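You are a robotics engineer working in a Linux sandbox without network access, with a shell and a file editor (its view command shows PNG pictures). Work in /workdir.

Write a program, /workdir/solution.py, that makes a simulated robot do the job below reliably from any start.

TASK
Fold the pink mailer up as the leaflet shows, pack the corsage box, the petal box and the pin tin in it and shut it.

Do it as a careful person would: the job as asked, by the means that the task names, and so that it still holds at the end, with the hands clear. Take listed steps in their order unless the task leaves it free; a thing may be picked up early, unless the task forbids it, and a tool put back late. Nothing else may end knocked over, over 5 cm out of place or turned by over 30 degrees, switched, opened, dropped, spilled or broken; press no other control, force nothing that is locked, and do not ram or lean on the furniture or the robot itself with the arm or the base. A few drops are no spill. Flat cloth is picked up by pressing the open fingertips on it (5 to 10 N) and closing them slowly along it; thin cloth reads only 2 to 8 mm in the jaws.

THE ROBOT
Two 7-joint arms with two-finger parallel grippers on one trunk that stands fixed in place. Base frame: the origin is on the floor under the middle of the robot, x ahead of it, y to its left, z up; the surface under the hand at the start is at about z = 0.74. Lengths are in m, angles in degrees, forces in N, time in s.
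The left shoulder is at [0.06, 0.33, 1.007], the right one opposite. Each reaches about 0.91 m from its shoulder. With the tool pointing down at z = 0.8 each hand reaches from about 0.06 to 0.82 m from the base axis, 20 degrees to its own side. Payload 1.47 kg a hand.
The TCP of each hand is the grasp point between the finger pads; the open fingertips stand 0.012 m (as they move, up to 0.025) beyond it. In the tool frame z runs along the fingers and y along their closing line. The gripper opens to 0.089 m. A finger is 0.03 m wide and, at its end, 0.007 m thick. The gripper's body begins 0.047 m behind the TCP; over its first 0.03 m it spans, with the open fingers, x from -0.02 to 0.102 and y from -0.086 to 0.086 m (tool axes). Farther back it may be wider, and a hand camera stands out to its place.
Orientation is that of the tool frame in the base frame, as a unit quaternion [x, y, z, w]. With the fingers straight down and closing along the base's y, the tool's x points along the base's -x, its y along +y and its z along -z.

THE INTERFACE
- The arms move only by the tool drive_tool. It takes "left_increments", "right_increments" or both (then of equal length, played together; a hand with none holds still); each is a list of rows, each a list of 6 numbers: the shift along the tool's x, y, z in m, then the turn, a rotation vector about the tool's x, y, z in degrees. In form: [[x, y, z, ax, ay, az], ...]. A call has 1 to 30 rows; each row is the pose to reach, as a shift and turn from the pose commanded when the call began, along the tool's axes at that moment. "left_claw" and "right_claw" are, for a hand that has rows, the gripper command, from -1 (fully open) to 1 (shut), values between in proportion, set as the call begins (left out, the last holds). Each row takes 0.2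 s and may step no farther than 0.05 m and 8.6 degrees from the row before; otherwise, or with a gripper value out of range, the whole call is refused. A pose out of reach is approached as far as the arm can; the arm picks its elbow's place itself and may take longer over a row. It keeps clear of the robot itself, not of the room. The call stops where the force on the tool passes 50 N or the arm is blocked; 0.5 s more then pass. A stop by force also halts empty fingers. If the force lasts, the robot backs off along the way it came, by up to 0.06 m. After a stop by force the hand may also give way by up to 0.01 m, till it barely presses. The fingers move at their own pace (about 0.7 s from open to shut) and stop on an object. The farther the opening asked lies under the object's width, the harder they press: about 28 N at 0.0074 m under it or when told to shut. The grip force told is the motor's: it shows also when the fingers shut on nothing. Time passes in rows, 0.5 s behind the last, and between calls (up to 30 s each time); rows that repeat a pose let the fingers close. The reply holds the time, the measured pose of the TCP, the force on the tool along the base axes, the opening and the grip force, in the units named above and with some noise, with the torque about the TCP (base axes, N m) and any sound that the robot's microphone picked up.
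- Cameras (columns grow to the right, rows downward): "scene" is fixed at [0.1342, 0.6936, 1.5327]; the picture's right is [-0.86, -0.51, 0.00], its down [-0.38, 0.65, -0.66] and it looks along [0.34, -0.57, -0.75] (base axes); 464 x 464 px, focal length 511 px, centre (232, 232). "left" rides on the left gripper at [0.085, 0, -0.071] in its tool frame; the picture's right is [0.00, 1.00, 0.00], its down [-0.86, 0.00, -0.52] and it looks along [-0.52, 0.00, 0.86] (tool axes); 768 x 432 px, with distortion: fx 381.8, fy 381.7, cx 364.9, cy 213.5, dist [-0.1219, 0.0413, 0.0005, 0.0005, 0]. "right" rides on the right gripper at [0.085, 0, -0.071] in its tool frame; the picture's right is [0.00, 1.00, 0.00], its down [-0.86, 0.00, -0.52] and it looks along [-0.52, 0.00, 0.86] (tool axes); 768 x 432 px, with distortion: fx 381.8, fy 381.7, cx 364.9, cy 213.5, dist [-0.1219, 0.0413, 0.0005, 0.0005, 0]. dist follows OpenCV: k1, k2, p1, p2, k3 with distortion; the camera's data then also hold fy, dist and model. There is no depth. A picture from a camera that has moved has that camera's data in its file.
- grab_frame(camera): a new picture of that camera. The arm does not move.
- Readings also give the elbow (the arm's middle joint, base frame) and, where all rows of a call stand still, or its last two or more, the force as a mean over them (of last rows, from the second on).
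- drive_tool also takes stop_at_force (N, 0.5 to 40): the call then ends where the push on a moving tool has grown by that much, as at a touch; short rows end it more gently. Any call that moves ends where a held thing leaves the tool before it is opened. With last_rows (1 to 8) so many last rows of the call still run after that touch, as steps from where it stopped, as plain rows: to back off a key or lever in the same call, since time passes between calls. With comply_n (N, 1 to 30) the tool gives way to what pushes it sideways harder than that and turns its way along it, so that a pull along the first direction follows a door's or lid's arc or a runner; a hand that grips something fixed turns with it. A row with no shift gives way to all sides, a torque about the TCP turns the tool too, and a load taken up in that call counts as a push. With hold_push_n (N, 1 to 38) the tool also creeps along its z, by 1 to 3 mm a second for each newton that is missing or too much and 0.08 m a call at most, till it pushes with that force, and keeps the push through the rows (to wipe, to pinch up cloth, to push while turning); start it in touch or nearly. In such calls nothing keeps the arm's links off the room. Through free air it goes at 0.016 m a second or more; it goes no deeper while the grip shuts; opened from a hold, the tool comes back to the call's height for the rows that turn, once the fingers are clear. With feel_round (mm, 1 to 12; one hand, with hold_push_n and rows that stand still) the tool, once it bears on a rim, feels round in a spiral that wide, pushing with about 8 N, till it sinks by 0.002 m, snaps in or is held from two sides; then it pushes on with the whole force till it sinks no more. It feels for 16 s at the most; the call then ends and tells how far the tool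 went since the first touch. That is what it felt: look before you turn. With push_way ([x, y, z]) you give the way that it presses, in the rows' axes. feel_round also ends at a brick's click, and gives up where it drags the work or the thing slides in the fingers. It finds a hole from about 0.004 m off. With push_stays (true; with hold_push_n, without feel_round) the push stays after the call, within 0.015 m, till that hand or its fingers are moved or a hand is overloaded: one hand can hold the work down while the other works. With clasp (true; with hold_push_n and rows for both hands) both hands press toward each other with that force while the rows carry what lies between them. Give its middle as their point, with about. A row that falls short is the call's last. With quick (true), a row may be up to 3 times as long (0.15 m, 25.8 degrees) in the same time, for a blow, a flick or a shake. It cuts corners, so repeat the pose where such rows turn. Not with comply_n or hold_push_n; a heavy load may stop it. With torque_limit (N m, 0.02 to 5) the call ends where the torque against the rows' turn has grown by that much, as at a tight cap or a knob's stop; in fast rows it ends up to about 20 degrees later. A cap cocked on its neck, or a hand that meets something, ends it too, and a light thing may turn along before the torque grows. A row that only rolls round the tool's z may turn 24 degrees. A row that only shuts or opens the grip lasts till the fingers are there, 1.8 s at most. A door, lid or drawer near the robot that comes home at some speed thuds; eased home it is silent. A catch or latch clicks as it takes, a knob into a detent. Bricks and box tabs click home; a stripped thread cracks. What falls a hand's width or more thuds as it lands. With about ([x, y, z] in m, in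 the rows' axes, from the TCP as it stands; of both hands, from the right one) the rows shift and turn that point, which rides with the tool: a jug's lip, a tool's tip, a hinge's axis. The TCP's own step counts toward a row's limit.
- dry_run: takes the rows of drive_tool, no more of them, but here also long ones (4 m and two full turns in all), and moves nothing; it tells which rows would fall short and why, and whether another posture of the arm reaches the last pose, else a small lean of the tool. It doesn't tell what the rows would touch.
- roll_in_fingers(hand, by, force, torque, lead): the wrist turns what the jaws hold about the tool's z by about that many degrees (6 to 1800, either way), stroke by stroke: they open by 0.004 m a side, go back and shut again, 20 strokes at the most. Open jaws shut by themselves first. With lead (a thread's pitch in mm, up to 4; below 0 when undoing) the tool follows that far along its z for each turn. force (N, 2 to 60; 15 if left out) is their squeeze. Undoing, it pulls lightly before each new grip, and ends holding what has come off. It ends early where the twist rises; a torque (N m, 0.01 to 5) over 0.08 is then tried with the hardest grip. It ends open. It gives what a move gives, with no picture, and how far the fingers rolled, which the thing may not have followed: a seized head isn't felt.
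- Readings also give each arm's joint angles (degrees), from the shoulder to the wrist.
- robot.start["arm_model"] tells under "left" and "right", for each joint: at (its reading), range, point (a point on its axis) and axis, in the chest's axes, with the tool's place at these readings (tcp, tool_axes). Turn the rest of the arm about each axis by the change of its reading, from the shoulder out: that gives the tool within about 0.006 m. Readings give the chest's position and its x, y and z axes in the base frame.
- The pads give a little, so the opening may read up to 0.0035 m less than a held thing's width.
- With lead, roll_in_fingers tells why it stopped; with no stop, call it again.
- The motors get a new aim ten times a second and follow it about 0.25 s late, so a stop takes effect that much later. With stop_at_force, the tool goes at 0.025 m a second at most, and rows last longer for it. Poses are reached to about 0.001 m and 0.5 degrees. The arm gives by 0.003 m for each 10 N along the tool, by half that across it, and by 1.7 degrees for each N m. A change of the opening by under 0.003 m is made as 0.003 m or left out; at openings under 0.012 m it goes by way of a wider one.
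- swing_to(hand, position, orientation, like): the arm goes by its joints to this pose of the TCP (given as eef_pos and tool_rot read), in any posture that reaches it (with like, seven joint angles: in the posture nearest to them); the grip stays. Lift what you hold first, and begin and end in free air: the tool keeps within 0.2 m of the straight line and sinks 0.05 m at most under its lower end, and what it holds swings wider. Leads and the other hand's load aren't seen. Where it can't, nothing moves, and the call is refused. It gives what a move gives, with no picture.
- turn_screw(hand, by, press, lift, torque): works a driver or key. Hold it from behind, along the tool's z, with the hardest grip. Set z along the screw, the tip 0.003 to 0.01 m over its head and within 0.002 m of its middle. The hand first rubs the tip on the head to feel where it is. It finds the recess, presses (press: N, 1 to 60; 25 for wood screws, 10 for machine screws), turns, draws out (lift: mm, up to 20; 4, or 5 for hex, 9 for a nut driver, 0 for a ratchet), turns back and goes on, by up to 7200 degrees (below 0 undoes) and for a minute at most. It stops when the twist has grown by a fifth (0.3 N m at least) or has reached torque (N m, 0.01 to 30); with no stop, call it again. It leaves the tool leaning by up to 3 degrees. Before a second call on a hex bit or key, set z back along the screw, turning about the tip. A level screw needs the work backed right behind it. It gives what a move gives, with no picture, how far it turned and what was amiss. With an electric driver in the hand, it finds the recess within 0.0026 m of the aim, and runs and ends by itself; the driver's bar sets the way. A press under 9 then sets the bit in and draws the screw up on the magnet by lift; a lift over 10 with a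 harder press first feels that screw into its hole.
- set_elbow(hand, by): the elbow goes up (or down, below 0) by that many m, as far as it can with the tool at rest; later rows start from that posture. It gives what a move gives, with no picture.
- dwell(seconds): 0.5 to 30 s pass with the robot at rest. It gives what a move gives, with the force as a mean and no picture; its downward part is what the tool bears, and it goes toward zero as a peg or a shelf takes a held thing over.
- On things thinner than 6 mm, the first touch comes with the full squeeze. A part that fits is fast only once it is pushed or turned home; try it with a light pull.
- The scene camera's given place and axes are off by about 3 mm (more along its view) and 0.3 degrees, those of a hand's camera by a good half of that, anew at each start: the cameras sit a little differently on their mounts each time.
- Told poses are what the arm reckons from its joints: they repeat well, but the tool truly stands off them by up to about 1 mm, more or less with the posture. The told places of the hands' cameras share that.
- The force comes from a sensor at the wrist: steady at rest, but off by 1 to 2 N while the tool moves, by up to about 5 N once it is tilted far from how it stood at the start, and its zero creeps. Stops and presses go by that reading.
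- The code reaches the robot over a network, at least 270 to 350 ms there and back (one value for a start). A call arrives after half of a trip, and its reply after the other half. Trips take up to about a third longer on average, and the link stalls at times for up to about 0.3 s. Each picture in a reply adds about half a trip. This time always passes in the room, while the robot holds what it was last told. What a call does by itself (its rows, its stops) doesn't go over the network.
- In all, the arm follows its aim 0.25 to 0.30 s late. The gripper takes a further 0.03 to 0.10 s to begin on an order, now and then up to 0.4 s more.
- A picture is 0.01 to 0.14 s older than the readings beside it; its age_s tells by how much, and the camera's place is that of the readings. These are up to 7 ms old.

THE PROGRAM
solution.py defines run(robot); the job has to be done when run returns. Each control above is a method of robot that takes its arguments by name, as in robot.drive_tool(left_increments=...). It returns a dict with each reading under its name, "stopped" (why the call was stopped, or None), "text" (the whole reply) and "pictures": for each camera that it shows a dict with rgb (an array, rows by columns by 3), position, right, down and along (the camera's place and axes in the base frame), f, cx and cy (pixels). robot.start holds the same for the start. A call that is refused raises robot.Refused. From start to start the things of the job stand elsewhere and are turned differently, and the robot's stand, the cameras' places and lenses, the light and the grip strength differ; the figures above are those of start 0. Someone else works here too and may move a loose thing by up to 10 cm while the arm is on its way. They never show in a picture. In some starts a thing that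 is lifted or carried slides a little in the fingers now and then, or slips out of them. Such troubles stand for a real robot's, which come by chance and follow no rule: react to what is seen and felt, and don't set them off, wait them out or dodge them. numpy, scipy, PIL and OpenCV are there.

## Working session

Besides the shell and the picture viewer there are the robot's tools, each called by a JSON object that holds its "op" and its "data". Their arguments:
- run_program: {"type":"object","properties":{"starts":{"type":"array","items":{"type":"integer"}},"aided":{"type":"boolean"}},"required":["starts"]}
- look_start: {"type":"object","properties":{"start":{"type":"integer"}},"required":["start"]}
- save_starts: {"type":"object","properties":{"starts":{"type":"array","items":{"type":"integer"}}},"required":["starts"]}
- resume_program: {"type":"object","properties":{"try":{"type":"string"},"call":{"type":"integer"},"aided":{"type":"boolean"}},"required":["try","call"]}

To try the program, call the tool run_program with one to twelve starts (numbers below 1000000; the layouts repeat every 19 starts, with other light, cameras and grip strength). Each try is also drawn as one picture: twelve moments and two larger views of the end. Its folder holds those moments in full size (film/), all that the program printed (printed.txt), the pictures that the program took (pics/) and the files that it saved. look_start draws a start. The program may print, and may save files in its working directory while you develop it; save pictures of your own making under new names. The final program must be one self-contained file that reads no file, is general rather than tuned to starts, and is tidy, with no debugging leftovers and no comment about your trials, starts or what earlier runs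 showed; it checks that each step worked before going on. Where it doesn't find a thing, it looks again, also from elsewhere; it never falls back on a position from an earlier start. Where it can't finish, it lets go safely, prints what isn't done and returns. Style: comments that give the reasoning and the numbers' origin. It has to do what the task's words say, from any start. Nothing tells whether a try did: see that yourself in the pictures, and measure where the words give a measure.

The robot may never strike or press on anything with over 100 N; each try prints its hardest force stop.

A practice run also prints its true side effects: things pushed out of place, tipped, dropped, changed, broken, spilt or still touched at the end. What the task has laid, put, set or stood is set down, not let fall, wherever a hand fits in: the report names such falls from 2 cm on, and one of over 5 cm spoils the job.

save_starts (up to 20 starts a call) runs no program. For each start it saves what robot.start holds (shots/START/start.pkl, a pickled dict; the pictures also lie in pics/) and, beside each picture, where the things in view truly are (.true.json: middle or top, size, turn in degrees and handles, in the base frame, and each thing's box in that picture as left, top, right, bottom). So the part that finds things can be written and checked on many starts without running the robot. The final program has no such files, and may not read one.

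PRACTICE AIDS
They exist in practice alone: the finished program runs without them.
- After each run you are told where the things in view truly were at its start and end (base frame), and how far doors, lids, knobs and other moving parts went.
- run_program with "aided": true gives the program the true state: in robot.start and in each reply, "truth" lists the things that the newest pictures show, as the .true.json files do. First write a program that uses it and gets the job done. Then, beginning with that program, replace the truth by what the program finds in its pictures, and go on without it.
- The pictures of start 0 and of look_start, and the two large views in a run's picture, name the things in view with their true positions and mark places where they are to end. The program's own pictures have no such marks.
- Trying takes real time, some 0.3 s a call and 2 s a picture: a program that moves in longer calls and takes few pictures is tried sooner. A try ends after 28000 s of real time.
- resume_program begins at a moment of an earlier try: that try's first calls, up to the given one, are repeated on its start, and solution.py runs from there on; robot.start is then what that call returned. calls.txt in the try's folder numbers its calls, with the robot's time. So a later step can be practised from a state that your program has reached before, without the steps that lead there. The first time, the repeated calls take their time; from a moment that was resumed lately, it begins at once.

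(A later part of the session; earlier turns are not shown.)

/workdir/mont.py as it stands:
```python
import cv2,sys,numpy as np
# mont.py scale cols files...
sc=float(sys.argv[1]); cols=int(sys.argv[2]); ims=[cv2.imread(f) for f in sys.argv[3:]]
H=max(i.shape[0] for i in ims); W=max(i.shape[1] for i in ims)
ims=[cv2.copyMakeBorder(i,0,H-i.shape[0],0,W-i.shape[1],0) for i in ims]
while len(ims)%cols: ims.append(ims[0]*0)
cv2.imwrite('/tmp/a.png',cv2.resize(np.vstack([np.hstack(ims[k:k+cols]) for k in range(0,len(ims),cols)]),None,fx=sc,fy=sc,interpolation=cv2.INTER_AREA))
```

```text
truly, parts that move: pink mailer right inner wall turns from 90 (shut) to 0 (open) degrees: 0 at the start, 0 to 109.4 on the way, 87.1 at the end; pink mailer right wall top turns from 90 (shut) to 0 (open) degrees: 0 at the start, 0 to 98.9 on the way, 92.2 at the end; pink mailer right back ear turns from 90 (shut) to 0 (open) degrees: 0 at the start, -78.8 to 158.6 on the way, 89.6 at the end; pink mailer right outer wall turns from 90 (shut) to 0 (open) degrees: 0 at the start, -0.5 to 90.4 on the way, 89.6 at the end; pink mailer back wall turns from 90 (shut) to 0 (open) degrees: -0 at the start, -0 to 163 on the way, 91.2 at the end; pink mailer left back ear turns from 90 (shut) to 0 (open) degrees: 0 at the start, -78.8 to 159.6 on the way, 89.6 at the end; pink mailer left outer wall turns from 90 (shut) to 0 (open) degrees: 0 at the start, 0 to 90.4 on the way, 89.6 at the end; pink mailer right lid wing turns from 90 (shut) to 0 (open) degrees: 0 at the start, 0 to 172 on the way, 103 at the end
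Stopped: shutting the lid did not work. Not done: shutting the mailer.

start 103: the program ran to its end; ended at 772 s after 361 calls; force stops 0; side effects: none; picture: runs/065_start103/film.png
truly, at the start (base frame, m): pink mailer middle [0.438, 0.255, 0.741], turned -103.0 degrees; corsage box middle [0.511, 0.004, 0.756], turned 34.0 degrees; pink mailer inside top [0.442, 0.254, 0.743], turned -103.0 degrees; petal box middle [0.559, -0.066, 0.755], turned 34.0 degrees; pin tin middle [0.607, -0.136, 0.754], turned 34.0 degrees; order board middle [0.559, -0.066, 0.743], turned 34.0 degrees; pink mailer right inner wall middle [0.392, 0.056, 0.741], turned to 0.0 degrees (shut 90.0, open 0.0); pink mailer right wall top middle [0.4, 0.089, 0.741], turned to 0.0 degrees (shut 90.0, open 0.0); pink mailer right back ear middle [0.499, 0.11, 0.741], turned to 0.0 degrees (shut 90.0, open 0.0); pink mailer right outer wall middle [0.408, 0.123, 0.741], turned to 0.0 degrees (shut 90.0, open 0.0); pink mailer right lid wing middle [0.593, 0.101, 0.741], turned to 0.0 degrees (shut 90.0, open 0.0); pink mailer front wall middle [0.347, 0.276, 0.741], turned to 0.0 degrees (shut 90.0, open 0.0); pink mailer right front ear middle [0.32, 0.151, 0.741], turned to -0.0 degrees (shut 90.0, open 0.0); pink mailer back wall middle [0.529, 0.234, 0.741], turned to -0.0 degrees (shut 90.0, open 0.0); pink mailer left outer wall middle [0.468, 0.387, 0.741], turned to 0.0 degrees (shut 90.0, open 0.0); pink mailer left front ear middle [0.377, 0.4, 0.741], turned to -0.0 degrees (shut 90.0, open 0.0)
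truly, at the end (base frame, m): pink mailer middle [0.44, 0.234, 0.741], turned -86.0 degrees; pink mailer left wall top middle [0.433, 0.334, 0.804], turned to 90.9 degrees (shut 90.0, open 0.0); pink mailer left outer wall middle [0.433, 0.337, 0.773], turned to 89.6 degrees (shut 90.0, open 0.0); pink mailer left lid wing middle [0.434, 0.326, 0.779], turned to 89.1 degrees (shut 90.0, open 0.0); pink mailer left inner wall middle [0.433, 0.33, 0.773], turned to 88.4 degrees (shut 90.0, open 0.0); pink mailer right wall top middle [0.446, 0.134, 0.804], turned to 91.4 degrees (shut 90.0, open 0.0); pink mailer lid middle [0.44, 0.234, 0.802], turned to 91.5 degrees (shut 90.0, open 0.0); pink mailer back wall middle [0.501, 0.238, 0.773], turned to 90.7 degrees (shut 90.0, open 0.0); pink mailer right outer wall middle [0.446, 0.131, 0.773], turned to 89.6 degrees (shut 90.0, open 0.0); pink mailer tuck flap middle [0.381, 0.23, 0.772], turned to 88.1 degrees (shut 90.0, open 0.0); pink mailer front wall middle [0.378, 0.23, 0.773], turned to 89.7 degrees (shut 90.0, open 0.0); pink mailer right inner wall middle [0.446, 0.138, 0.773], turned to 88.0 degrees (shut 90.0, open 0.0); pink mailer right lid wing middle [0.446, 0.148, 0.779], turned to 103.2 degrees (shut 90.0, open 0.0); order board middle [0.559, -0.066, 0.743], turned 34.0 degrees
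truly, parts that move: pink mailer right inner wall turns from 90 (shut) to 0 (open) degrees: 0 at the start, 0 to 109.5 on the way, 88 at the end; pink mailer right wall top turns from 90 (shut) to 0 (open) degrees: 0 at the start, 0 to 98.8 on the way, 91.4 at the end; pink mailer right back ear turns from 90 (shut) to 0 (open) degrees: 0 at the start, -41.9 to 156.8 on the way, 90 at the end; pink mailer right outer wall turns from 90 (shut) to 0 (open) degrees: 0 at the start, -0.3 to 90.4 on the way, 89.6 at the end; pink mailer right lid wing turns from 90 (shut) to 0 (open) degrees: 0 at the start, 0 to 172 on the way, 103.2 at the end; pink mailer front wall turns from 90 (shut) to 0 (open) degrees: 0 at the start, 0 to 160.5 on the way, 89.7 at the end; pink mailer right front ear turns from 90 (shut) to 0 (open) degrees: -0 at the start, -75.7 to 165.4 on the way, 89.5 at the end; pink mailer back wall turns from 90 (shut) to 0 (open) degrees: -0 at the start, -0.1 to 163.1 on the way, 90.7 at the end
The mailer is folded, packed and shut.

start 104: the program ran to its end; ended at 716 s after 339 calls; force stops 0; side effects: none; picture: runs/065_start104/film.png
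truly, at the start (base frame, m): pink mailer middle [0.525, 0.245, 0.741], turned -57.0 degrees; corsage box middle [0.56, -0.265, 0.756], turned -139.0 degrees; pink mailer inside top [0.528, 0.247, 0.743], turned -57.0 degrees; petal box middle [0.504, -0.2, 0.755], turned -139.0 degrees; pin tin middle [0.449, -0.136, 0.754], turned -139.0 degrees; order board middle [0.504, -0.2, 0.743], turned -139.0 degrees; pink mailer front wall middle [0.447, 0.194, 0.741], turned to 0.0 degrees (shut 90.0, open 0.0); pink mailer left front ear middle [0.379, 0.302, 0.741], turned to -0.0 degrees (shut 90.0, open 0.0); pink mailer left outer wall middle [0.451, 0.358, 0.741], turned to 0.0 degrees (shut 90.0, open 0.0); pink mailer left wall top middle [0.432, 0.387, 0.741], turned to 0.0 degrees (shut 90.0, open 0.0); pink mailer back wall middle [0.603, 0.296, 0.741], turned to -0.0 degrees (shut 90.0, open 0.0); pink mailer left back ear middle [0.532, 0.402, 0.741], turned to 0.0 degrees (shut 90.0, open 0.0); pink mailer left inner wall middle [0.413, 0.416, 0.741], turned to 0.0 degrees (shut 90.0, open 0.0); pink mailer right front ear middle [0.518, 0.088, 0.741], turned to -0.0 degrees (shut 90.0, open 0.0); pink mailer right outer wall middle [0.599, 0.132, 0.741], turned to 0.0 degrees (shut 90.0, open 0.0); pink mailer right back ear middle [0.671, 0.188, 0.741], turned to 0.0 degrees (shut 90.0, open 0.0)
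truly, at the end (base frame, m): pink mailer middle [0.442, 0.211, 0.741], turned -86.0 degrees; pink mailer left wall top middle [0.435, 0.311, 0.804], turned to 92.7 degrees (shut 90.0, open 0.0); pink mailer left outer wall middle [0.434, 0.314, 0.773], turned to 89.6 degrees (shut 90.0, open 0.0); pink mailer left lid wing middle [0.436, 0.303, 0.779], turned to 89.0 degrees (shut 90.0, open 0.0); pink mailer left inner wall middle [0.435, 0.307, 0.773], turned to 86.7 degrees (shut 90.0, open 0.0); pink mailer right wall top middle [0.449, 0.111, 0.805], turned to 88.5 degrees (shut 90.0, open 0.0); pink mailer lid middle [0.443, 0.211, 0.802], turned to 91.5 degrees (shut 90.0, open 0.0); pink mailer back wall middle [0.503, 0.216, 0.773], turned to 90.7 degrees (shut 90.0, open 0.0); pink mailer right outer wall middle [0.449, 0.108, 0.773], turned to 89.6 degrees (shut 90.0, open 0.0); pink mailer tuck flap middle [0.383, 0.207, 0.772], turned to 88.1 degrees (shut 90.0, open 0.0); pink mailer front wall middle [0.38, 0.207, 0.773], turned to 89.7 degrees (shut 90.0, open 0.0); pink mailer right inner wall middle [0.449, 0.115, 0.774], turned to 90.9 degrees (shut 90.0, open 0.0); pink mailer right lid wing middle [0.449, 0.125, 0.779], turned to 103.2 degrees (shut 90.0, open 0.0); order board middle [0.504, -0.2, 0.743], turned -139.0 degrees
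truly, parts that move: pink mailer front wall turns from 90 (shut) to 0 (open) degrees: 0 at the start, 0 to 160.9 on the way, 89.7 at the end; pink mailer left front ear turns from 90 (shut) to 0 (open) degrees: -0 at the start, -77 to 162.6 on the way, 89.5 at the end; pink mailer left outer wall turns from 90 (shut) to 0 (open) degrees: 0 at the start, 0 to 90.4 on the way, 89.6 at the end; pink mailer left wall top turns from 90 (shut) to 0 (open) degrees: 0 at the start, 0 to 98.5 on the way, 92.7 at the end; pink mailer back wall turns from 90 (shut) to 0 (open) degrees: -0 at the start, -0.1 to 163.1 on the way, 90.7 at the end; pink mailer left back ear turns from 90 (shut) to 0 (open) degrees: 0 at the start, -78.8 to 160 on the way, 89.6 at the end; pink mailer left inner wall turns from 90 (shut) to 0 (open) degrees: 0 at the start, 0 to 109.6 on the way, 86.7 at the end; pink mailer right front ear turns from 90 (shut) to 0 (open) degrees: -0 at the start, -77 to 167.3 on the way, 89.5 at the end
The mailer is folded, packed and shut.

start 105: the program ran to its end; ended at 823 s after 392 calls; force stops 0; side effects: none; picture: runs/065_start105/film.png
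truly, at the start (base frame, m): pink mailer middle [0.427, 0.19, 0.741], turned -58.0 degrees; corsage box middle [0.413, -0.169, 0.756], turned 106.0 degrees; pink mailer inside top [0.43, 0.192, 0.743], turned -58.0 degrees; petal box middle [0.495, -0.146, 0.755], turned 106.0 degrees; pin tin middle [0.576, -0.123, 0.754], turned 106.0 degrees; pink mailer back wall middle [0.506, 0.239, 0.741], turned to -0.0 degrees (shut 90.0, open 0.0); pink mailer right back ear middle [0.572, 0.13, 0.741], turned to 0.0 degrees (shut 90.0, open 0.0); pink mailer lid middle [0.584, 0.287, 0.741], turned to -0.0 degrees (shut 90.0, open 0.0); pink mailer right outer wall middle [0.498, 0.075, 0.741], turned to 0.0 degrees (shut 90.0, open 0.0); pink mailer left back ear middle [0.438, 0.346, 0.741], turned to 0.0 degrees (shut 90.0, open 0.0); pink mailer right lid wing middle [0.645, 0.189, 0.741], turned to 0.0 degrees (shut 90.0, open 0.0); pink mailer front wall middle [0.348, 0.141, 0.741], turned to 0.0 degrees (shut 90.0, open 0.0); pink mailer left outer wall middle [0.356, 0.304, 0.741], turned to 0.0 degrees (shut 90.0, open 0.0); pink mailer right wall top middle [0.516, 0.045, 0.741], turned to 0.0 degrees (shut 90.0, open 0.0); pink mailer left lid wing middle [0.524, 0.385, 0.741], turned to 0.0 degrees (shut 90.0, open 0.0); pink mailer left wall top middle [0.337, 0.334, 0.741], turned to 0.0 degrees (shut 90.0, open 0.0)
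truly, at the end (base frame, m): pink mailer middle [0.442, 0.21, 0.741], turned -85.0 degrees; pink mailer left wall top middle [0.433, 0.309, 0.804], turned to 92.7 degrees (shut 90.0, open 0.0); pink mailer left outer wall middle [0.432, 0.313, 0.773], turned to 89.6 degrees (shut 90.0, open 0.0); pink mailer left lid wing middle [0.434, 0.302, 0.779], turned to 89.0 degrees (shut 90.0, open 0.0); pink mailer left inner wall middle [0.433, 0.306, 0.773], turned to 86.7 degrees (shut 90.0, open 0.0); pink mailer right wall top middle [0.451, 0.11, 0.804], turned to 92.4 degrees (shut 90.0, open 0.0); pink mailer lid middle [0.443, 0.21, 0.802], turned to 91.5 degrees (shut 90.0, open 0.0); pink mailer back wall middle [0.503, 0.215, 0.773], turned to 90.7 degrees (shut 90.0, open 0.0); pink mailer right outer wall middle [0.452, 0.107, 0.773], turned to 89.6 degrees (shut 90.0, open 0.0); pink mailer right inner wall middle [0.451, 0.114, 0.773], turned to 87.0 degrees (shut 90.0, open 0.0); pink mailer tuck flap middle [0.384, 0.204, 0.772], turned to 88.1 degrees (shut 90.0, open 0.0); pink mailer front wall middle [0.381, 0.204, 0.773], turned to 89.7 degrees (shut 90.0, open 0.0); pink mailer right lid wing middle [0.451, 0.123, 0.779], turned to 103.1 degrees (shut 90.0, open 0.0); order board middle [0.495, -0.146, 0.743], turned 106.0 degrees
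truly, parts that move: pink mailer back wall turns from 90 (shut) to 0 (open) degrees: -0 at the start, -0.2 to 163.3 on the way, 90.7 at the end; pink mailer right back ear turns from 90 (shut) to 0 (open) degrees: 0 at the start, -78.8 to 157.8 on the way, 89.6 at the end; pink mailer lid turns from 90 (shut) to 0 (open) degrees: -0 at the start, -78.5 to 91.5 on the way, 91.5 at the end; pink mailer right outer wall turns from 90 (shut) to 0 (open) degrees: 0 at the start, -0.8 to 90.4 on the way, 89.6 at the end; pink mailer left back ear turns from 90 (shut) to 0 (open) degrees: 0 at the start, -78.8 to 159.1 on the way, 89.6 at the end; pink mailer right lid wing turns from 90 (shut) to 0 (open) degrees: 0 at the start, 0 to 172 on the way, 103.1 at the end; pink mailer front wall turns from 90 (shut) to 0 (open) degrees: 0 at the start, 0 to 161 on the way, 89.7 at the end; pink mailer left outer wall turns from 90 (shut) to 0 (open) degrees: 0 at the start, 0 to 90.4 on the way, 89.6 at the end
The mailer is folded, packed and shut.

start 106: the program ran to its end; ended at 708 s after 341 calls; force stops 0; side effects: none; picture: runs/065_start106/film.png
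truly, at the start (base frame, m): pink mailer middle [0.45, 0.105, 0.741], turned -59.0 degrees; corsage box middle [0.333, -0.3, 0.756], turned 88.0 degrees; pink mailer inside top [0.454, 0.107, 0.743], turned -59.0 degrees; petal box middle [0.417, -0.304, 0.755], turned 88.0 degrees; pin tin middle [0.502, -0.308, 0.754], turned 88.0 degrees; order board middle [0.417, -0.304, 0.743], turned 88.0 degrees; pink mailer back wall middle [0.53, 0.153, 0.741], turned to -0.0 degrees (shut 90.0, open 0.0); pink mailer front wall middle [0.37, 0.058, 0.741], turned to 0.0 degrees (shut 90.0, open 0.0); pink mailer right outer wall middle [0.519, -0.011, 0.741], turned to 0.0 degrees (shut 90.0, open 0.0); pink mailer left outer wall middle [0.381, 0.221, 0.741], turned to 0.0 degrees (shut 90.0, open 0.0); pink mailer right back ear middle [0.594, 0.042, 0.741], turned to 0.0 degrees (shut 90.0, open 0.0); pink mailer right front ear middle [0.436, -0.051, 0.741], turned to -0.0 degrees (shut 90.0, open 0.0); pink mailer left back ear middle [0.464, 0.262, 0.741], turned to 0.0 degrees (shut 90.0, open 0.0); pink mailer left front ear middle [0.306, 0.168, 0.741], turned to -0.0 degrees (shut 90.0, open 0.0); pink mailer right wall top middle [0.537, -0.041, 0.741], turned to 0.0 degrees (shut 90.0, open 0.0); pink mailer left wall top middle [0.363, 0.251, 0.741], turned to 0.0 degrees (shut 90.0, open 0.0)
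truly, at the end (base frame, m): pink mailer middle [0.447, 0.209, 0.741], turned -86.0 degrees; pink mailer left wall top middle [0.441, 0.309, 0.804], turned to 92.7 degrees (shut 90.0, open 0.0); pink mailer left outer wall middle [0.44, 0.313, 0.773], turned to 89.6 degrees (shut 90.0, open 0.0); pink mailer left lid wing middle [0.442, 0.301, 0.779], turned to 89.7 degrees (shut 90.0, open 0.0); pink mailer left inner wall middle [0.441, 0.306, 0.773], turned to 86.6 degrees (shut 90.0, open 0.0); pink mailer lid middle [0.448, 0.21, 0.802], turned to 91.5 degrees (shut 90.0, open 0.0); pink mailer right wall top middle [0.453, 0.109, 0.804], turned to 90.7 degrees (shut 90.0, open 0.0); pink mailer back wall middle [0.508, 0.213, 0.773], turned to 90.7 degrees (shut 90.0, open 0.0); pink mailer tuck flap middle [0.388, 0.206, 0.772], turned to 88.1 degrees (shut 90.0, open 0.0); pink mailer front wall middle [0.385, 0.205, 0.773], turned to 89.7 degrees (shut 90.0, open 0.0); pink mailer right outer wall middle [0.454, 0.106, 0.773], turned to 89.6 degrees (shut 90.0, open 0.0); pink mailer right inner wall middle [0.453, 0.113, 0.773], turned to 88.7 degrees (shut 90.0, open 0.0); pink mailer right lid wing middle [0.453, 0.123, 0.779], turned to 103.2 degrees (shut 90.0, open 0.0); order board middle [0.417, -0.304, 0.743], turned 88.0 degrees
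truly, parts that move: pink mailer back wall turns from 90 (shut) to 0 (open) degrees: -0 at the start, -0.3 to 163 on the way, 90.7 at the end; pink mailer front wall turns from 90 (shut) to 0 (open) degrees: 0 at the start, 0 to 160.8 on the way, 89.7 at the end; pink mailer right outer wall turns from 90 (shut) to 0 (open) degrees: 0 at the start, -0.1 to 90.4 on the way, 89.6 at the end; pink mailer left outer wall turns from 90 (shut) to 0 (open) degrees: 0 at the start, 0 to 90.4 on the way, 89.6 at the end; pink mailer right back ear turns from 90 (shut) to 0 (open) degrees: 0 at the start, -40.7 to 154.4 on the way, 90 at the end; pink mailer right front ear turns from 90 (shut) to 0 (open) degrees: -0 at the start, -76.8 to 163.1 on the way, 89.5 at the end; pink mailer left back ear turns from 90 (shut) to 0 (open) degrees: 0 at the start, -78.8 to 160.3 on the way, 89.6 at the end; pink mailer left front ear turns from 90 (shut) to 0 (open) degrees: -0 at the start, -76.8 to 164.3 on the way, 89.5 at the end
The mailer is folded, packed and shut.

start 107: the program ran to its end; ended at 752 s after 355 calls; force stops 0; side effects: none; picture: runs/065_start107/film.png
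truly, at the start (base frame, m): pink mailer middle [0.388, 0.128, 0.741], turned -61.0 degrees; corsage box middle [0.395, -0.389, 0.756], turned -170.0 degrees; pink mailer inside top [0.391, 0.13, 0.743], turned -61.0 degrees; petal box middle [0.38, -0.306, 0.755], turned -170.0 degrees; pin tin middle [0.365, -0.222, 0.754], turned -170.0 degrees; order board middle [0.38, -0.306, 0.743], turned -170.0 degrees; pink mailer back wall middle [0.469, 0.173, 0.741], turned to -0.0 degrees (shut 90.0, open 0.0); pink mailer right back ear middle [0.53, 0.061, 0.741], turned to 0.0 degrees (shut 90.0, open 0.0); pink mailer right outer wall middle [0.453, 0.01, 0.741], turned to 0.0 degrees (shut 90.0, open 0.0); pink mailer right wall top middle [0.47, -0.02, 0.741], turned to 0.0 degrees (shut 90.0, open 0.0); pink mailer front wall middle [0.307, 0.083, 0.741], turned to 0.0 degrees (shut 90.0, open 0.0); pink mailer right front ear middle [0.37, -0.028, 0.741], turned to -0.0 degrees (shut 90.0, open 0.0); pink mailer right inner wall middle [0.487, -0.05, 0.741], turned to 0.0 degrees (shut 90.0, open 0.0); pink mailer lid middle [0.549, 0.218, 0.741], turned to -0.0 degrees (shut 90.0, open 0.0); pink mailer right lid wing middle [0.606, 0.117, 0.741], turned to 0.0 degrees (shut 90.0, open 0.0); pink mailer left back ear middle [0.406, 0.284, 0.741], turned to 0.0 degrees (shut 90.0, open 0.0)
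truly, at the end (base frame, m): pink mailer left wall top middle [0.438, 0.313, 0.804], turned to 93.1 degrees (shut 90.0, open 0.0); pink mailer left outer wall middle [0.438, 0.316, 0.773], turned to 89.6 degrees (shut 90.0, open 0.0); pink mailer left inner wall middle [0.438, 0.309, 0.773], turned to 86.3 degrees (shut 90.0, open 0.0); pink mailer left lid wing middle [0.439, 0.304, 0.779], turned to 91.7 degrees (shut 90.0, open 0.0); pink mailer lid middle [0.447, 0.213, 0.802], turned to 91.5 degrees (shut 90.0, open 0.0); pink mailer right wall top middle [0.454, 0.113, 0.804], turned to 91.6 degrees (shut 90.0, open 0.0); pink mailer back wall middle [0.507, 0.218, 0.773], turned to 90.7 degrees (shut 90.0, open 0.0); pink mailer right outer wall middle [0.454, 0.11, 0.773], turned to 89.6 degrees (shut 90.0, open 0.0); pink mailer tuck flap middle [0.388, 0.208, 0.772], turned to 88.1 degrees (shut 90.0, open 0.0); pink mailer front wall middle [0.385, 0.208, 0.773], turned to 89.7 degrees (shut 90.0, open 0.0); pink mailer right inner wall middle [0.454, 0.117, 0.773], turned to 87.8 degrees (shut 90.0, open 0.0); pink mailer right lid wing middle [0.454, 0.126, 0.779], turned to 103.2 degrees (shut 90.0, open 0.0); order board middle [0.38, -0.306, 0.743], turned -170.0 degrees
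truly, parts that move: pink mailer back wall turns from 90 (shut) to 0 (open) degrees: -0 at the start, -0.2 to 162.8 on the way, 90.7 at the end; pink mailer right back ear turns from 90 (shut) to 0 (open) degrees: 0 at the start, -40.1 to 157.8 on the way, 90 at the end; pink mailer right outer wall turns from 90 (shut) to 0 (open) degrees: 0 at the start, 0 to 90.4 on the way, 89.6 at the end; pink mailer right wall top turns from 90 (shut) to 0 (open) degrees: 0 at the start, 0 to 98.8 on the way, 91.6 at the end; pink mailer front wall turns from 90 (shut) to 0 (open) degrees: 0 at the start, 0 to 161.5 on the way, 89.7 at the end; pink mailer right front ear turns from 90 (shut) to 0 (open) degrees: -0 at the start, -78.8 to 167.9 on the way, 89.5 at the end; pink mailer right inner wall turns from 90 (shut) to 0 (open) degrees: 0 at the start, 0 to 107.9 on the way, 87.8 at the end; pink mailer lid turns from 90 (shut) to 0 (open) degrees: -0 at the start, -78.1 to 91.5 on the way, 91.5 at the end
The mailer is folded, packed and shut.

start 108: the program ran to its end; ended at 716 s after 345 calls; force stops 0; side effects: none; picture: runs/065_start108/film.png
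truly, at the start (base frame, m): pink mailer middle [0.403, 0.238, 0.741], turned -34.0 degrees; corsage box middle [0.507, -0.215, 0.756], turned -137.0 degrees; pink mailer inside top [0.405, 0.241, 0.743], turned -34.0 degrees; petal box middle [0.448, -0.153, 0.755], turned -137.0 degrees; pin tin middle [0.39, -0.091, 0.754], turned -137.0 degrees; order board middle [0.448, -0.153, 0.743], turned -137.0 degrees; pink mailer front wall middle [0.351, 0.161, 0.741], turned to 0.0 degrees (shut 90.0, open 0.0); pink mailer back wall middle [0.455, 0.315, 0.741], turned to -0.0 degrees (shut 90.0, open 0.0); pink mailer left outer wall middle [0.291, 0.314, 0.741], turned to 0.0 degrees (shut 90.0, open 0.0); pink mailer right outer wall middle [0.515, 0.162, 0.741], turned to 0.0 degrees (shut 90.0, open 0.0); pink mailer left front ear middle [0.246, 0.233, 0.741], turned to -0.0 degrees (shut 90.0, open 0.0); pink mailer left back ear middle [0.349, 0.385, 0.741], turned to 0.0 degrees (shut 90.0, open 0.0); pink mailer left wall top middle [0.263, 0.333, 0.741], turned to 0.0 degrees (shut 90.0, open 0.0); pink mailer right front ear middle [0.457, 0.09, 0.741], turned to -0.0 degrees (shut 90.0, open 0.0); pink mailer right back ear middle [0.56, 0.242, 0.741], turned to 0.0 degrees (shut 90.0, open 0.0); pink mailer right wall top middle [0.544, 0.143, 0.741], turned to 0.0 degrees (shut 90.0, open 0.0)
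truly, at the end (base frame, m): pink mailer middle [0.442, 0.208, 0.741], turned -83.0 degrees; pink mailer left wall top middle [0.43, 0.308, 0.805], turned to 87.8 degrees (shut 90.0, open 0.0); pink mailer left outer wall middle [0.43, 0.311, 0.773], turned to 89.6 degrees (shut 90.0, open 0.0); pink mailer left inner wall middle [0.431, 0.304, 0.774], turned to 91.5 degrees (shut 90.0, open 0.0); pink mailer right wall top middle [0.454, 0.109, 0.804], turned to 92.6 degrees (shut 90.0, open 0.0); pink mailer lid middle [0.443, 0.208, 0.802], turned to 91.5 degrees (shut 90.0, open 0.0); pink mailer back wall middle [0.503, 0.215, 0.773], turned to 90.7 degrees (shut 90.0, open 0.0); pink mailer right outer wall middle [0.454, 0.105, 0.773], turned to 89.6 degrees (shut 90.0, open 0.0); pink mailer right inner wall middle [0.453, 0.113, 0.773], turned to 86.7 degrees (shut 90.0, open 0.0); pink mailer tuck flap middle [0.384, 0.201, 0.772], turned to 88.1 degrees (shut 90.0, open 0.0); pink mailer right lid wing middle [0.453, 0.122, 0.779], turned to 103.2 degrees (shut 90.0, open 0.0); pink mailer front wall middle [0.381, 0.201, 0.773], turned to 89.7 degrees (shut 90.0, open 0.0); order board middle [0.448, -0.153, 0.743], turned -137.0 degrees
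truly, parts that move: pink mailer front wall turns from 90 (shut) to 0 (open) degrees: 0 at the start, 0 to 161.3 on the way, 89.7 at the end; pink mailer back wall turns from 90 (shut) to 0 (open) degrees: -0 at the start, -0.2 to 163.4 on the way, 90.7 at the end; pink mailer left outer wall turns from 90 (shut) to 0 (open) degrees: 0 at the start, 0 to 90.4 on the way, 89.6 at the end; pink mailer right outer wall turns from 90 (shut) to 0 (open) degrees: 0 at the start, -0.3 to 90.4 on the way, 89.6 at the end; pink mailer left front ear turns from 90 (shut) to 0 (open) degrees: -0 at the start, -78.6 to 163.1 on the way, 89.5 at the end; pink mailer left back ear turns from 90 (shut) to 0 (open) degrees: 0 at the start, -78.8 to 157.1 on the way, 89.5 at the end; pink mailer left wall top turns from 90 (shut) to 0 (open) degrees: 0 at the start, 0 to 98.8 on the way, 87.8 at the end; pink mailer right front ear turns from 90 (shut) to 0 (open) degrees: -0 at the start, -78.6 to 164.4 on the way, 89.5 at the end
The mailer is folded, packed and shut.

start 109: the program ran to its end; ended at 711 s after 352 calls; force stops 0; side effects: none; picture: runs/065_start109/film.png
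truly, at the start (base frame, m): pink mailer middle [0.524, 0.228, 0.741], turned -78.0 degrees; corsage box middle [0.531, -0.099, 0.756], turned -46.0 degrees; pink mailer inside top [0.528, 0.229, 0.743], turned -78.0 degrees; petal box middle [0.47, -0.159, 0.755], turned -46.0 degrees; pin tin middle [0.409, -0.218, 0.754], turned -46.0 degrees; order board middle [0.47, -0.159, 0.743], turned -46.0 degrees; pink mailer front wall middle [0.434, 0.208, 0.741], turned to 0.0 degrees (shut 90.0, open 0.0); pink mailer right inner wall middle [0.568, 0.028, 0.741], turned to 0.0 degrees (shut 90.0, open 0.0); pink mailer right front ear middle [0.462, 0.084, 0.741], turned to -0.0 degrees (shut 90.0, open 0.0); pink mailer left front ear middle [0.407, 0.333, 0.741], turned to -0.0 degrees (shut 90.0, open 0.0); pink mailer right wall top middle [0.56, 0.062, 0.741], turned to 0.0 degrees (shut 90.0, open 0.0); pink mailer right outer wall middle [0.553, 0.096, 0.741], turned to 0.0 degrees (shut 90.0, open 0.0); pink mailer left outer wall middle [0.495, 0.36, 0.741], turned to 0.0 degrees (shut 90.0, open 0.0); pink mailer back wall middle [0.615, 0.248, 0.741], turned to -0.0 degrees (shut 90.0, open 0.0); pink mailer left wall top middle [0.488, 0.394, 0.741], turned to 0.0 degrees (shut 90.0, open 0.0); pink mailer right back ear middle [0.641, 0.123, 0.741], turned to 0.0 degrees (shut 90.0, open 0.0)
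truly, at the end (base frame, m): pink mailer middle [0.443, 0.211, 0.741], turned -85.0 degrees; pink mailer left wall top middle [0.434, 0.31, 0.804], turned to 91.3 degrees (shut 90.0, open 0.0); pink mailer left outer wall middle [0.433, 0.314, 0.773], turned to 89.6 degrees (shut 90.0, open 0.0); pink mailer left lid wing middle [0.435, 0.303, 0.779], turned to 89.0 degrees (shut 90.0, open 0.0); pink mailer left inner wall middle [0.434, 0.307, 0.773], turned to 88.1 degrees (shut 90.0, open 0.0); pink mailer right wall top middle [0.453, 0.111, 0.804], turned to 92.9 degrees (shut 90.0, open 0.0); pink mailer lid middle [0.444, 0.211, 0.802], turned to 91.5 degrees (shut 90.0, open 0.0); pink mailer back wall middle [0.504, 0.217, 0.773], turned to 90.7 degrees (shut 90.0, open 0.0); pink mailer right outer wall middle [0.453, 0.108, 0.773], turned to 89.6 degrees (shut 90.0, open 0.0); pink mailer tuck flap middle [0.385, 0.205, 0.772], turned to 88.1 degrees (shut 90.0, open 0.0); pink mailer right inner wall middle [0.452, 0.115, 0.773], turned to 86.5 degrees (shut 90.0, open 0.0); pink mailer front wall middle [0.382, 0.205, 0.773], turned to 89.7 degrees (shut 90.0, open 0.0); pink mailer right lid wing middle [0.452, 0.124, 0.779], turned to 103.1 degrees (shut 90.0, open 0.0); order board middle [0.47, -0.159, 0.743], turned -46.0 degrees
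truly, parts that move: pink mailer front wall turns from 90 (shut) to 0 (open) degrees: 0 at the start, 0 to 160.9 on the way, 89.7 at the end; pink mailer right inner wall turns from 90 (shut) to 0 (open) degrees: 0 at the start, 0 to 108.6 on the way, 86.5 at the end; pink mailer right front ear turns from 90 (shut) to 0 (open) degrees: -0 at the start, -77 to 168.5 on the way, 89.5 at the end; pink mailer left front ear turns from 90 (shut) to 0 (open) degrees: -0 at the start, -77 to 164.5 on the way, 89.5 at the end; pink mailer right wall top turns from 90 (shut) to 0 (open) degrees: 0 at the start, 0 to 98.8 on the way, 92.9 at the end; pink mailer right outer wall turns from 90 (shut) to 0 (open) degrees: 0 at the start, -0.2 to 90.4 on the way, 89.6 at the end; pink mailer left outer wall turns from 90 (shut) to 0 (open) degrees: 0 at the start, 0 to 90.5 on the way, 89.6 at the end; pink mailer back wall turns from 90 (shut) to 0 (open) degrees: -0 at the start, -0.2 to 161.6 on the way, 90.7 at the end
The mailer is folded, packed and shut.
```

```bash
cd /workdir; cp solution.py solution_065.py; cp -r fin fin_065; for k in 100 101 102 103 104 105 106 107 108 109; do echo "-- $k"; head -12 runs/065_start$k/printed.txt | cut -c1-200; done; tail -62 runs/065_start102/calls.txt | cut -c1-170
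```

```text
-- 100
The mailer is folded, packed and shut.
-- 101
The mailer is folded, packed and shut.
-- 102
Stopped: shutting the lid did not work. Not done: shutting the mailer.
-- 103
The mailer is folded, packed and shut.
-- 104
The mailer is folded, packed and shut.
-- 105
The mailer is folded, packed and shut.
-- 106
The mailer is folded, packed and shut.
-- 107
The mailer is folded, packed and shut.
-- 108
The mailer is folded, packed and shut.
-- 109
The mailer is folded, packed and shut.
330 670.3 s swing_to
331 670.6 s grab_frame
332 671.2 s grab_frame
333 677.1 s drive_tool
334 680.2 s drive_tool
335 681.7 s drive_tool
336 685.5 s drive_tool
337 690.4 s drive_tool
338 695.2 s drive_tool
339 695.5 s grab_frame
340 696.0 s grab_frame
341 698.8 s drive_tool
342 702.7 s drive_tool
343 705.2 s drive_tool
344 706.8 s drive_tool
345 711.5 s drive_tool
346 713.0 s drive_tool
347 715.6 s drive_tool
348 717.4 s drive_tool
349 720.9 s drive_tool
350 725.1 s drive_tool
351 725.5 s grab_frame
352 726.0 s grab_frame
353 731.3 s drive_tool
354 735.9 s drive_tool
355 738.2 s drive_tool
356 738.5 s grab_frame
357 739.0 s grab_frame
358 741.1 s drive_tool
359 744.9 s drive_tool
360 747.4 s drive_tool
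361 749.1 s drive_tool
362 753.8 s drive_tool
363 755.2 s drive_tool
364 759.5 s drive_tool
365 761.2 s drive_tool
366 764.8 s drive_tool
367 769.2 s drive_tool
368 769.6 s grab_frame
369 770.0 s grab_frame
370 775.3 s drive_tool
371 779.8 s drive_tool
372 782.2 s drive_tool
373 782.5 s grab_frame
374 783.0 s grab_frame
375 784.9 s drive_tool
376 788.8 s drive_tool
377 791.2 s drive_tool
378 792.8 s drive_tool
379 797.4 s drive_tool
380 798.9 s drive_tool
381 802.9 s drive_tool
382 804.5 s drive_tool
383 808.0 s drive_tool
384 812.3 s drive_tool
385 813.8 s swing_to
386 814.1 s grab_frame
387 814.6 s grab_frame
388 817.2 s drive_tool
389 819.2 s drive_tool
390 820.3 s drive_tool
391 823.1 s drive_tool
```

View /workdir/runs/065_start102/film.png

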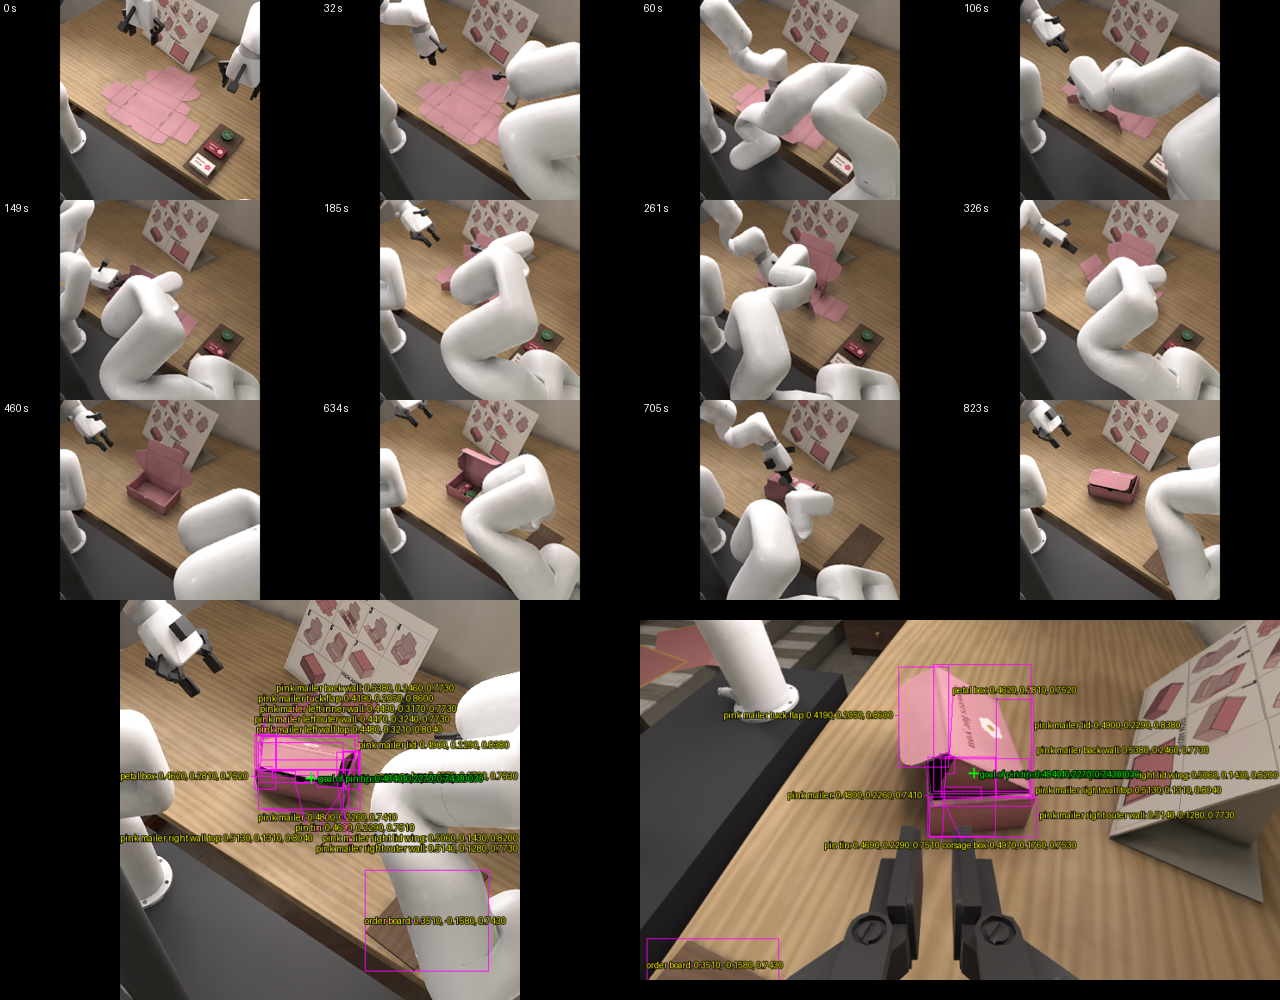

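```bash
cd /workdir && ls runs/065_start102/pics/*.png | tail -22 | xargs -n1 basename | tr '\n' ' '; P=runs/065_start102/pics; python mont.py 0.6 3 $(ls $P/*.png | tail -18 | head -12); sed -n '296,332p' runs/065_start102/calls.txt | tr '\n' ';'; cat mk.py | head -40
```

```text
317_right.png 318_left.png 324_left.png 325_right.png 359_left.png 360_right.png 368_left.png 369_right.png 379_left.png 380_right.png 387_left.png 388_right.png 400_left.png 401_right.png 405_left.png 406_right.png 418_left.png 419_right.png 423_left.png 424_right.png 437_left.png 438_right.png 296 592.0 s drive_tool;297 593.9 s drive_tool;298 598.3 s drive_tool;299 599.8 s drive_tool;300 601.5 s drive_tool;301 603.0 s drive_tool;302 604.4 s drive_tool;303 605.8 s drive_tool;304 608.1 s drive_tool;305 609.5 s drive_tool;306 611.4 s drive_tool;307 613.7 s drive_tool;308 615.9 s drive_tool;309 617.4 s drive_tool;310 618.9 s drive_tool;311 620.7 s drive_tool;312 623.3 s swing_to;313 623.6 s grab_frame;314 624.1 s grab_frame;315 630.1 s drive_tool;316 632.8 s drive_tool;317 634.3 s drive_tool;318 638.8 s drive_tool;319 645.4 s drive_tool;320 649.3 s drive_tool;321 649.6 s grab_frame;322 650.1 s grab_frame;323 652.2 s drive_tool;324 656.1 s drive_tool;325 658.6 s drive_tool;326 660.2 s drive_tool;327 662.0 s drive_tool;328 664.7 s drive_tool;329 668.9 s drive_tool;330 670.3 s swing_to;331 670.6 s grab_frame;332 671.2 s grab_frame;#!/usr/bin/env python
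"""mk.py final | mk.py [stop=name,..] [resume=RUN:CALL:stage,stage]"""
import sys,glob,pickle
s=''.join(open(f).read() for f in sorted(glob.glob('/workdir/fin/*.py')))
o=dict(a.split('=') for a in sys.argv[1:] if '=' in a)
if 'final' not in sys.argv:
    s+=open('/workdir/dev/dbg.py').read()+'STOP_AT = %r\n'%(o.get('stop','').split(','),)
    R=None
    if 'resume' in o:
        r,c,st=o['resume'].split(':'); R=(int(c),pickle.load(open(f'/workdir/runs/{r}/log.pkl','rb'))['jobs'][int(c)],st.split(','))
    s+='RESUME = %r\n'%(R,)
compile(s,'solution.py','exec'); open('/workdir/solution.py','w').write(s); print(len(s.split('\n')),'lines')
```

View /tmp/a.png

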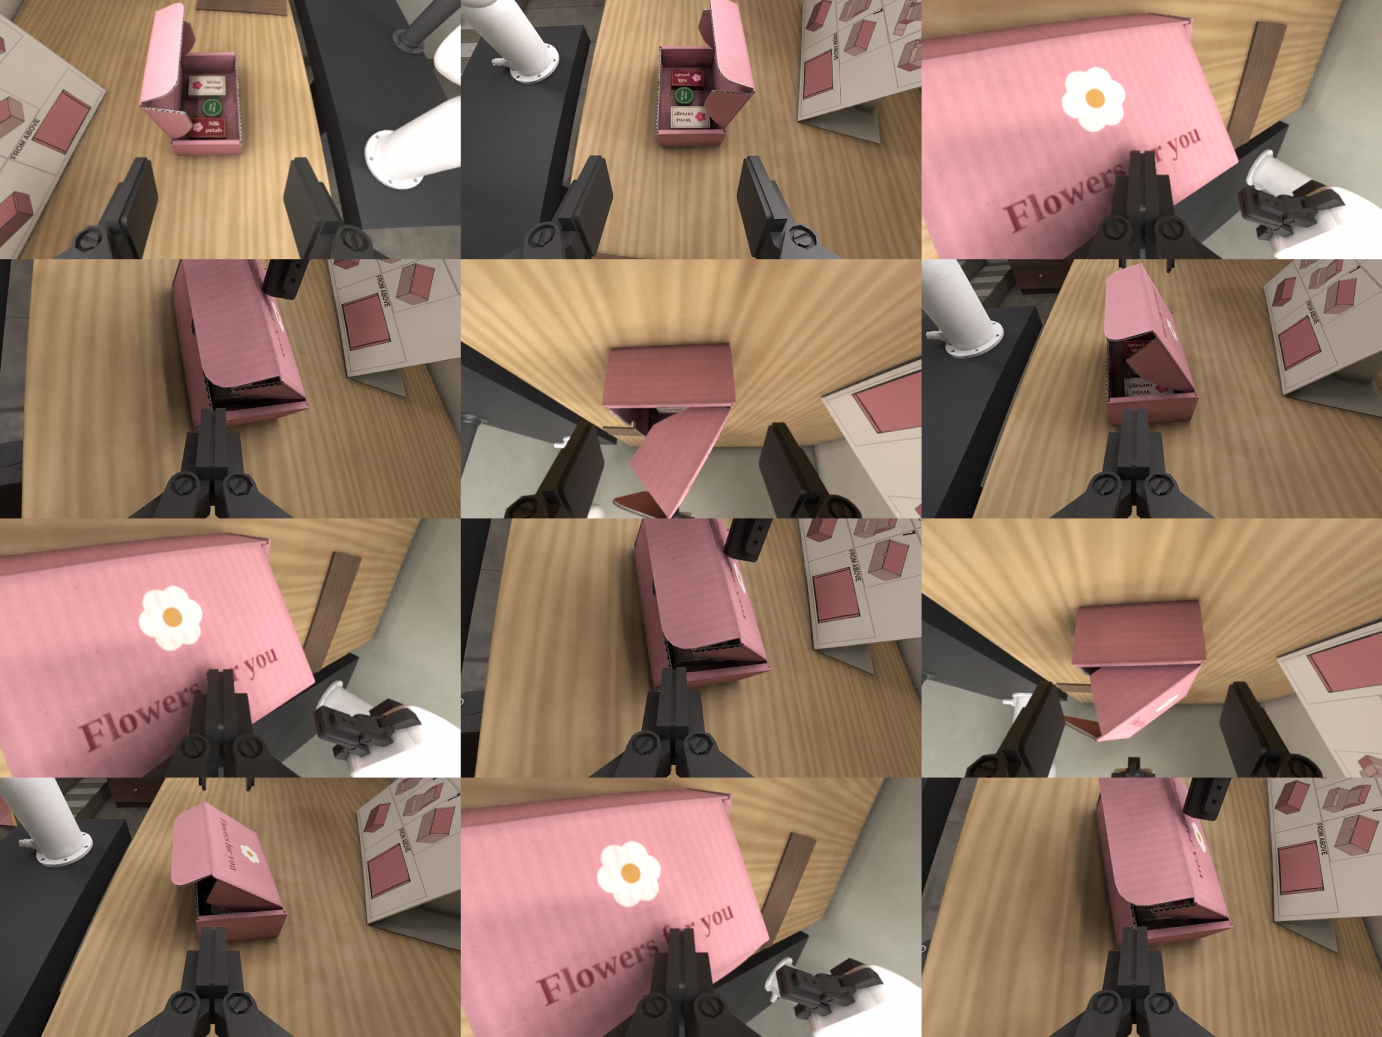

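```bash
cd /workdir && python mk.py && cat dev/dbg.py
```

```text
1919 lines


# ======== development only
import pickle, sys, traceback
LOG = {'views': [], 'fits': [], 'calls': []}
NAMES = {'front wall': 'front', 'back wall': 'back', 'lid': 'lid', 'tuck flap': 'flap'}
for _s, _n in (('left', 'L'), ('right', 'R')):
    for _a, _b in (('front ear', 'front ear'), ('back ear', 'back ear'), ('outer wall', 'outer'), ('wall top', 'top'), ('inner wall', 'inner'), ('lid wing', 'wing')): NAMES[_s + ' ' + _a] = _n + ' ' + _b
SEEN = set()
import builtins
def print(*a):
    line = ' '.join(map(str, a))
    with open('dbg.txt', 'a') as o: o.write(line + '\n')
    if not line.startswith(('fit', '==', '  mounts', '  things')) and 'click' not in line: builtins.print(line)
class Spy:
    def __init__(self, robot): self.r, self.start, self.Refused, self.T, self.n, self.t = robot, robot.start, robot.Refused, {}, 0, 0
    def __getattr__(self, name):
        def f(**kw):
            r = getattr(self.r, name)(**kw); self.n += 1; self.t = r.get('time', self.t)
            for t in r.get('truth', []):
                k = t['name'].replace('pink mailer ', '')
                if k == 'pink mailer': self.T.update(x=t['centre'][0], y=t['centre'][1], psi=wrap(t['yaw'] + 90), tilt=t['tilt'])
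                elif k in NAMES and 'now' in t: self.T[NAMES[k]] = t['now']
                elif k in ITEMS: self.T[k] = (*t['centre'], t['yaw'], t['tilt'])
            if name != 'grab_frame':
                LOG['calls'].append((self.n, name, kw, {k: v for k, v in r.items() if k not in ('pictures', 'truth')}))
                fr = [x for x in traceback.extract_stack() if x.name not in ('f', 'call', 'play', 'go', 'both', '<module>', 'wrapped', '<lambda>', 'grip', 'release', 'rows_clear_of_wall')][-1]
                line = '#%d t=%.0f %s:%d' % (self.n, self.t, fr.name, fr.lineno)
                for h in ('left', 'right'):
                    p = V(*r[h + '_eef_pos']); p = Frame(self.T['x'], self.T['y'], self.T['psi']).local(p) if 'x' in self.T else p
                    line += ' | %s %s F%s w%.1f' % (h[0], np.round(p * 1000).astype(int).tolist(), np.round(r[h + '_force']).astype(int).tolist(), r[h + '_opening'] * 1000)
                line += ' | ' + ' '.join('%s=%.0f' % (short(k), v) for k, v in self.T.items() if k in PANELS and abs(v) > 1.5)
                line += ' | q %s %s' % tuple(np.round(r[h + '_joint angles']).astype(int).tolist() for h in ('left', 'right')) + ' ey%.0f' % (1000 * r['right_elbow'][1]) + (' ' + name.upper() if name != 'drive_tool' else '')
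                notes = [l for l in r['text'].split('\n') if l.strip() and 'joints allow' not in l and not l.startswith(('left_', 'right_', 'time', 'chest', 'truth', 'stops so far')) and 'as much as was asked' not in l]
                notes = [l for l in notes if not (l.startswith('hardest') and l in SEEN)]; SEEN.update(notes)
                with open('trace.txt', 'a') as o: o.write(line + ''.join('\n   >> ' + l for l in notes) + '\n')
                for l in notes[:2]: print('  #%d %s: %s' % (self.n, fr.name, l[:110]))
            return r
        return f
def short(k): return ''.join(w[0] for w in k.split()).upper() if ' ' in k else k
_view, _find, _calibrate = Job.view, find_mailer, calibrate
def view(self, camera, reply=None):
    v = _view(self, camera, reply); v.tag = (self.robot.n if reply is None else 0, camera)
    LOG['views'].append(dict(tag=v.tag, mount=self.mounts[camera].copy(), wood=v.wood_colour, hands=[(self.pose(s).tcp, self.pose(s).R, self.opening(s)) for s in HAND]))
    return v
Job.view = view
def find_mailer(views, state, spread, sweeps=()):
    sw = [k for c in sweeps for k in c[0]]
    fit = s, e, share, count = _find(views, state, spread, sweeps); T = SPY.T
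    LOG['fits'].append(dict(tags=[v.tag for v in views], state=dict(state), spread=spread, sweeps=sweeps, fit=(dict(s), e, share, count), truth=dict(T)))
    line = 'fit #%d q=%.2f n=%d' % (SPY.n, share, count)
    if 'x' in T:
        line += ' err %.1f %.1f %.1f' % (1e3 * (s['x'] - T['x']), 1e3 * (s['y'] - T['y']), s['psi'] - T['psi'])
        line += ''.join(' %s %.0f/%.0f' % (short(k), s.get(k, 0), T[k]) for k in PANELS if k in T and (abs(s.get(k, 0) - T[k]) > 3 or k in sw))
    else: line += ' %.3f %.3f %.1f' % (s['x'], s['y'], s['psi']) + ''.join(' %s %.0f' % (short(k), s[k]) for k in sw)
    print(line); return fit
def logged(fn):
    def wrapped(job, *a):
        print('== %s%s #%d t=%.0f' % (fn.__name__, a if a else '', SPY.n, SPY.t))
        LOG.setdefault('jobs', {})[SPY.n] = pickle.dumps({k: v for k, v in vars(job).items() if k not in ('robot', 'last', 'aim', 'edge', 'linkage', 'station')} | {'edge': job.edge and (*job.edge.o[:2], job.edge.psi), 'station': job.station and (*job.station.o[:2], job.station.psi), 'az': {s: job.aim[s].az for s in HAND}})
        if fn.__name__ in STOP_AT: raise GiveUp('stop for the test')
        r = fn(job, *a)
        if fn.__name__ == 'calibrate': print('  mounts', *[np.round(job.mounts[h] * (1e3, 1e3, 1e3, 1, 1, 1), 1) for h in HAND.values()], 'edge', np.round(job.edge.o[:2], 4), round(job.edge.psi, 1), 'err', [round(float(job.state[k] - SPY.T.get(k, 0)), 4) for k in ('x', 'y', 'psi')])
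        if fn.__name__ == 'pack': print('  things', [(n[:3], np.round(job.box.local(V(f['x'], f['y'], 0))[:2] * 1000).tolist(), n in SPY.T and np.round(Frame(SPY.T['x'], SPY.T['y'], SPY.T['psi']).local(SPY.T[n][:3]) * 1000).tolist()) for n, f in job.things.items()])
        return r
    return wrapped
for _n in 'survey calibrate lift_front crease_front fold_back fold_ears raise_side square_back roll_side pack hunt fold_lid_parts shut_lid tuck_flap'.split(): globals()[_n] = logged(globals()[_n])
_run = run
def run(robot):
    global SPY
    SPY = Spy(robot)
    try:
        if RESUME:
            job = Job(SPY); d = pickle.loads(RESUME[1]); SPY.n = RESUME[0]
            az = d.pop('az'); e = d.pop('edge'); st = d.pop('station', (0.44, 0.2, 0)); job.station = st and Frame(*st); vars(job).update(d); job.locked |= {k for k in PANELS if all(job.tabs.values()) and k not in ('floor', 'lid', 'flap', 'L wing', 'R wing')}; job.state.update(dict.fromkeys(job.locked, 90)); job.edge = Frame(*e)
            for s in HAND: job.aim[s].az = az[s]; job.sync(s)
            try:
                for st in RESUME[2]: globals()[st](job)
                print('done')
            except (GiveUp, Hitch) as e: print('Stopped', e)
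        else: _run(SPY)
    finally: pickle.dump(LOG, open('log.pkl', 'wb'))
```

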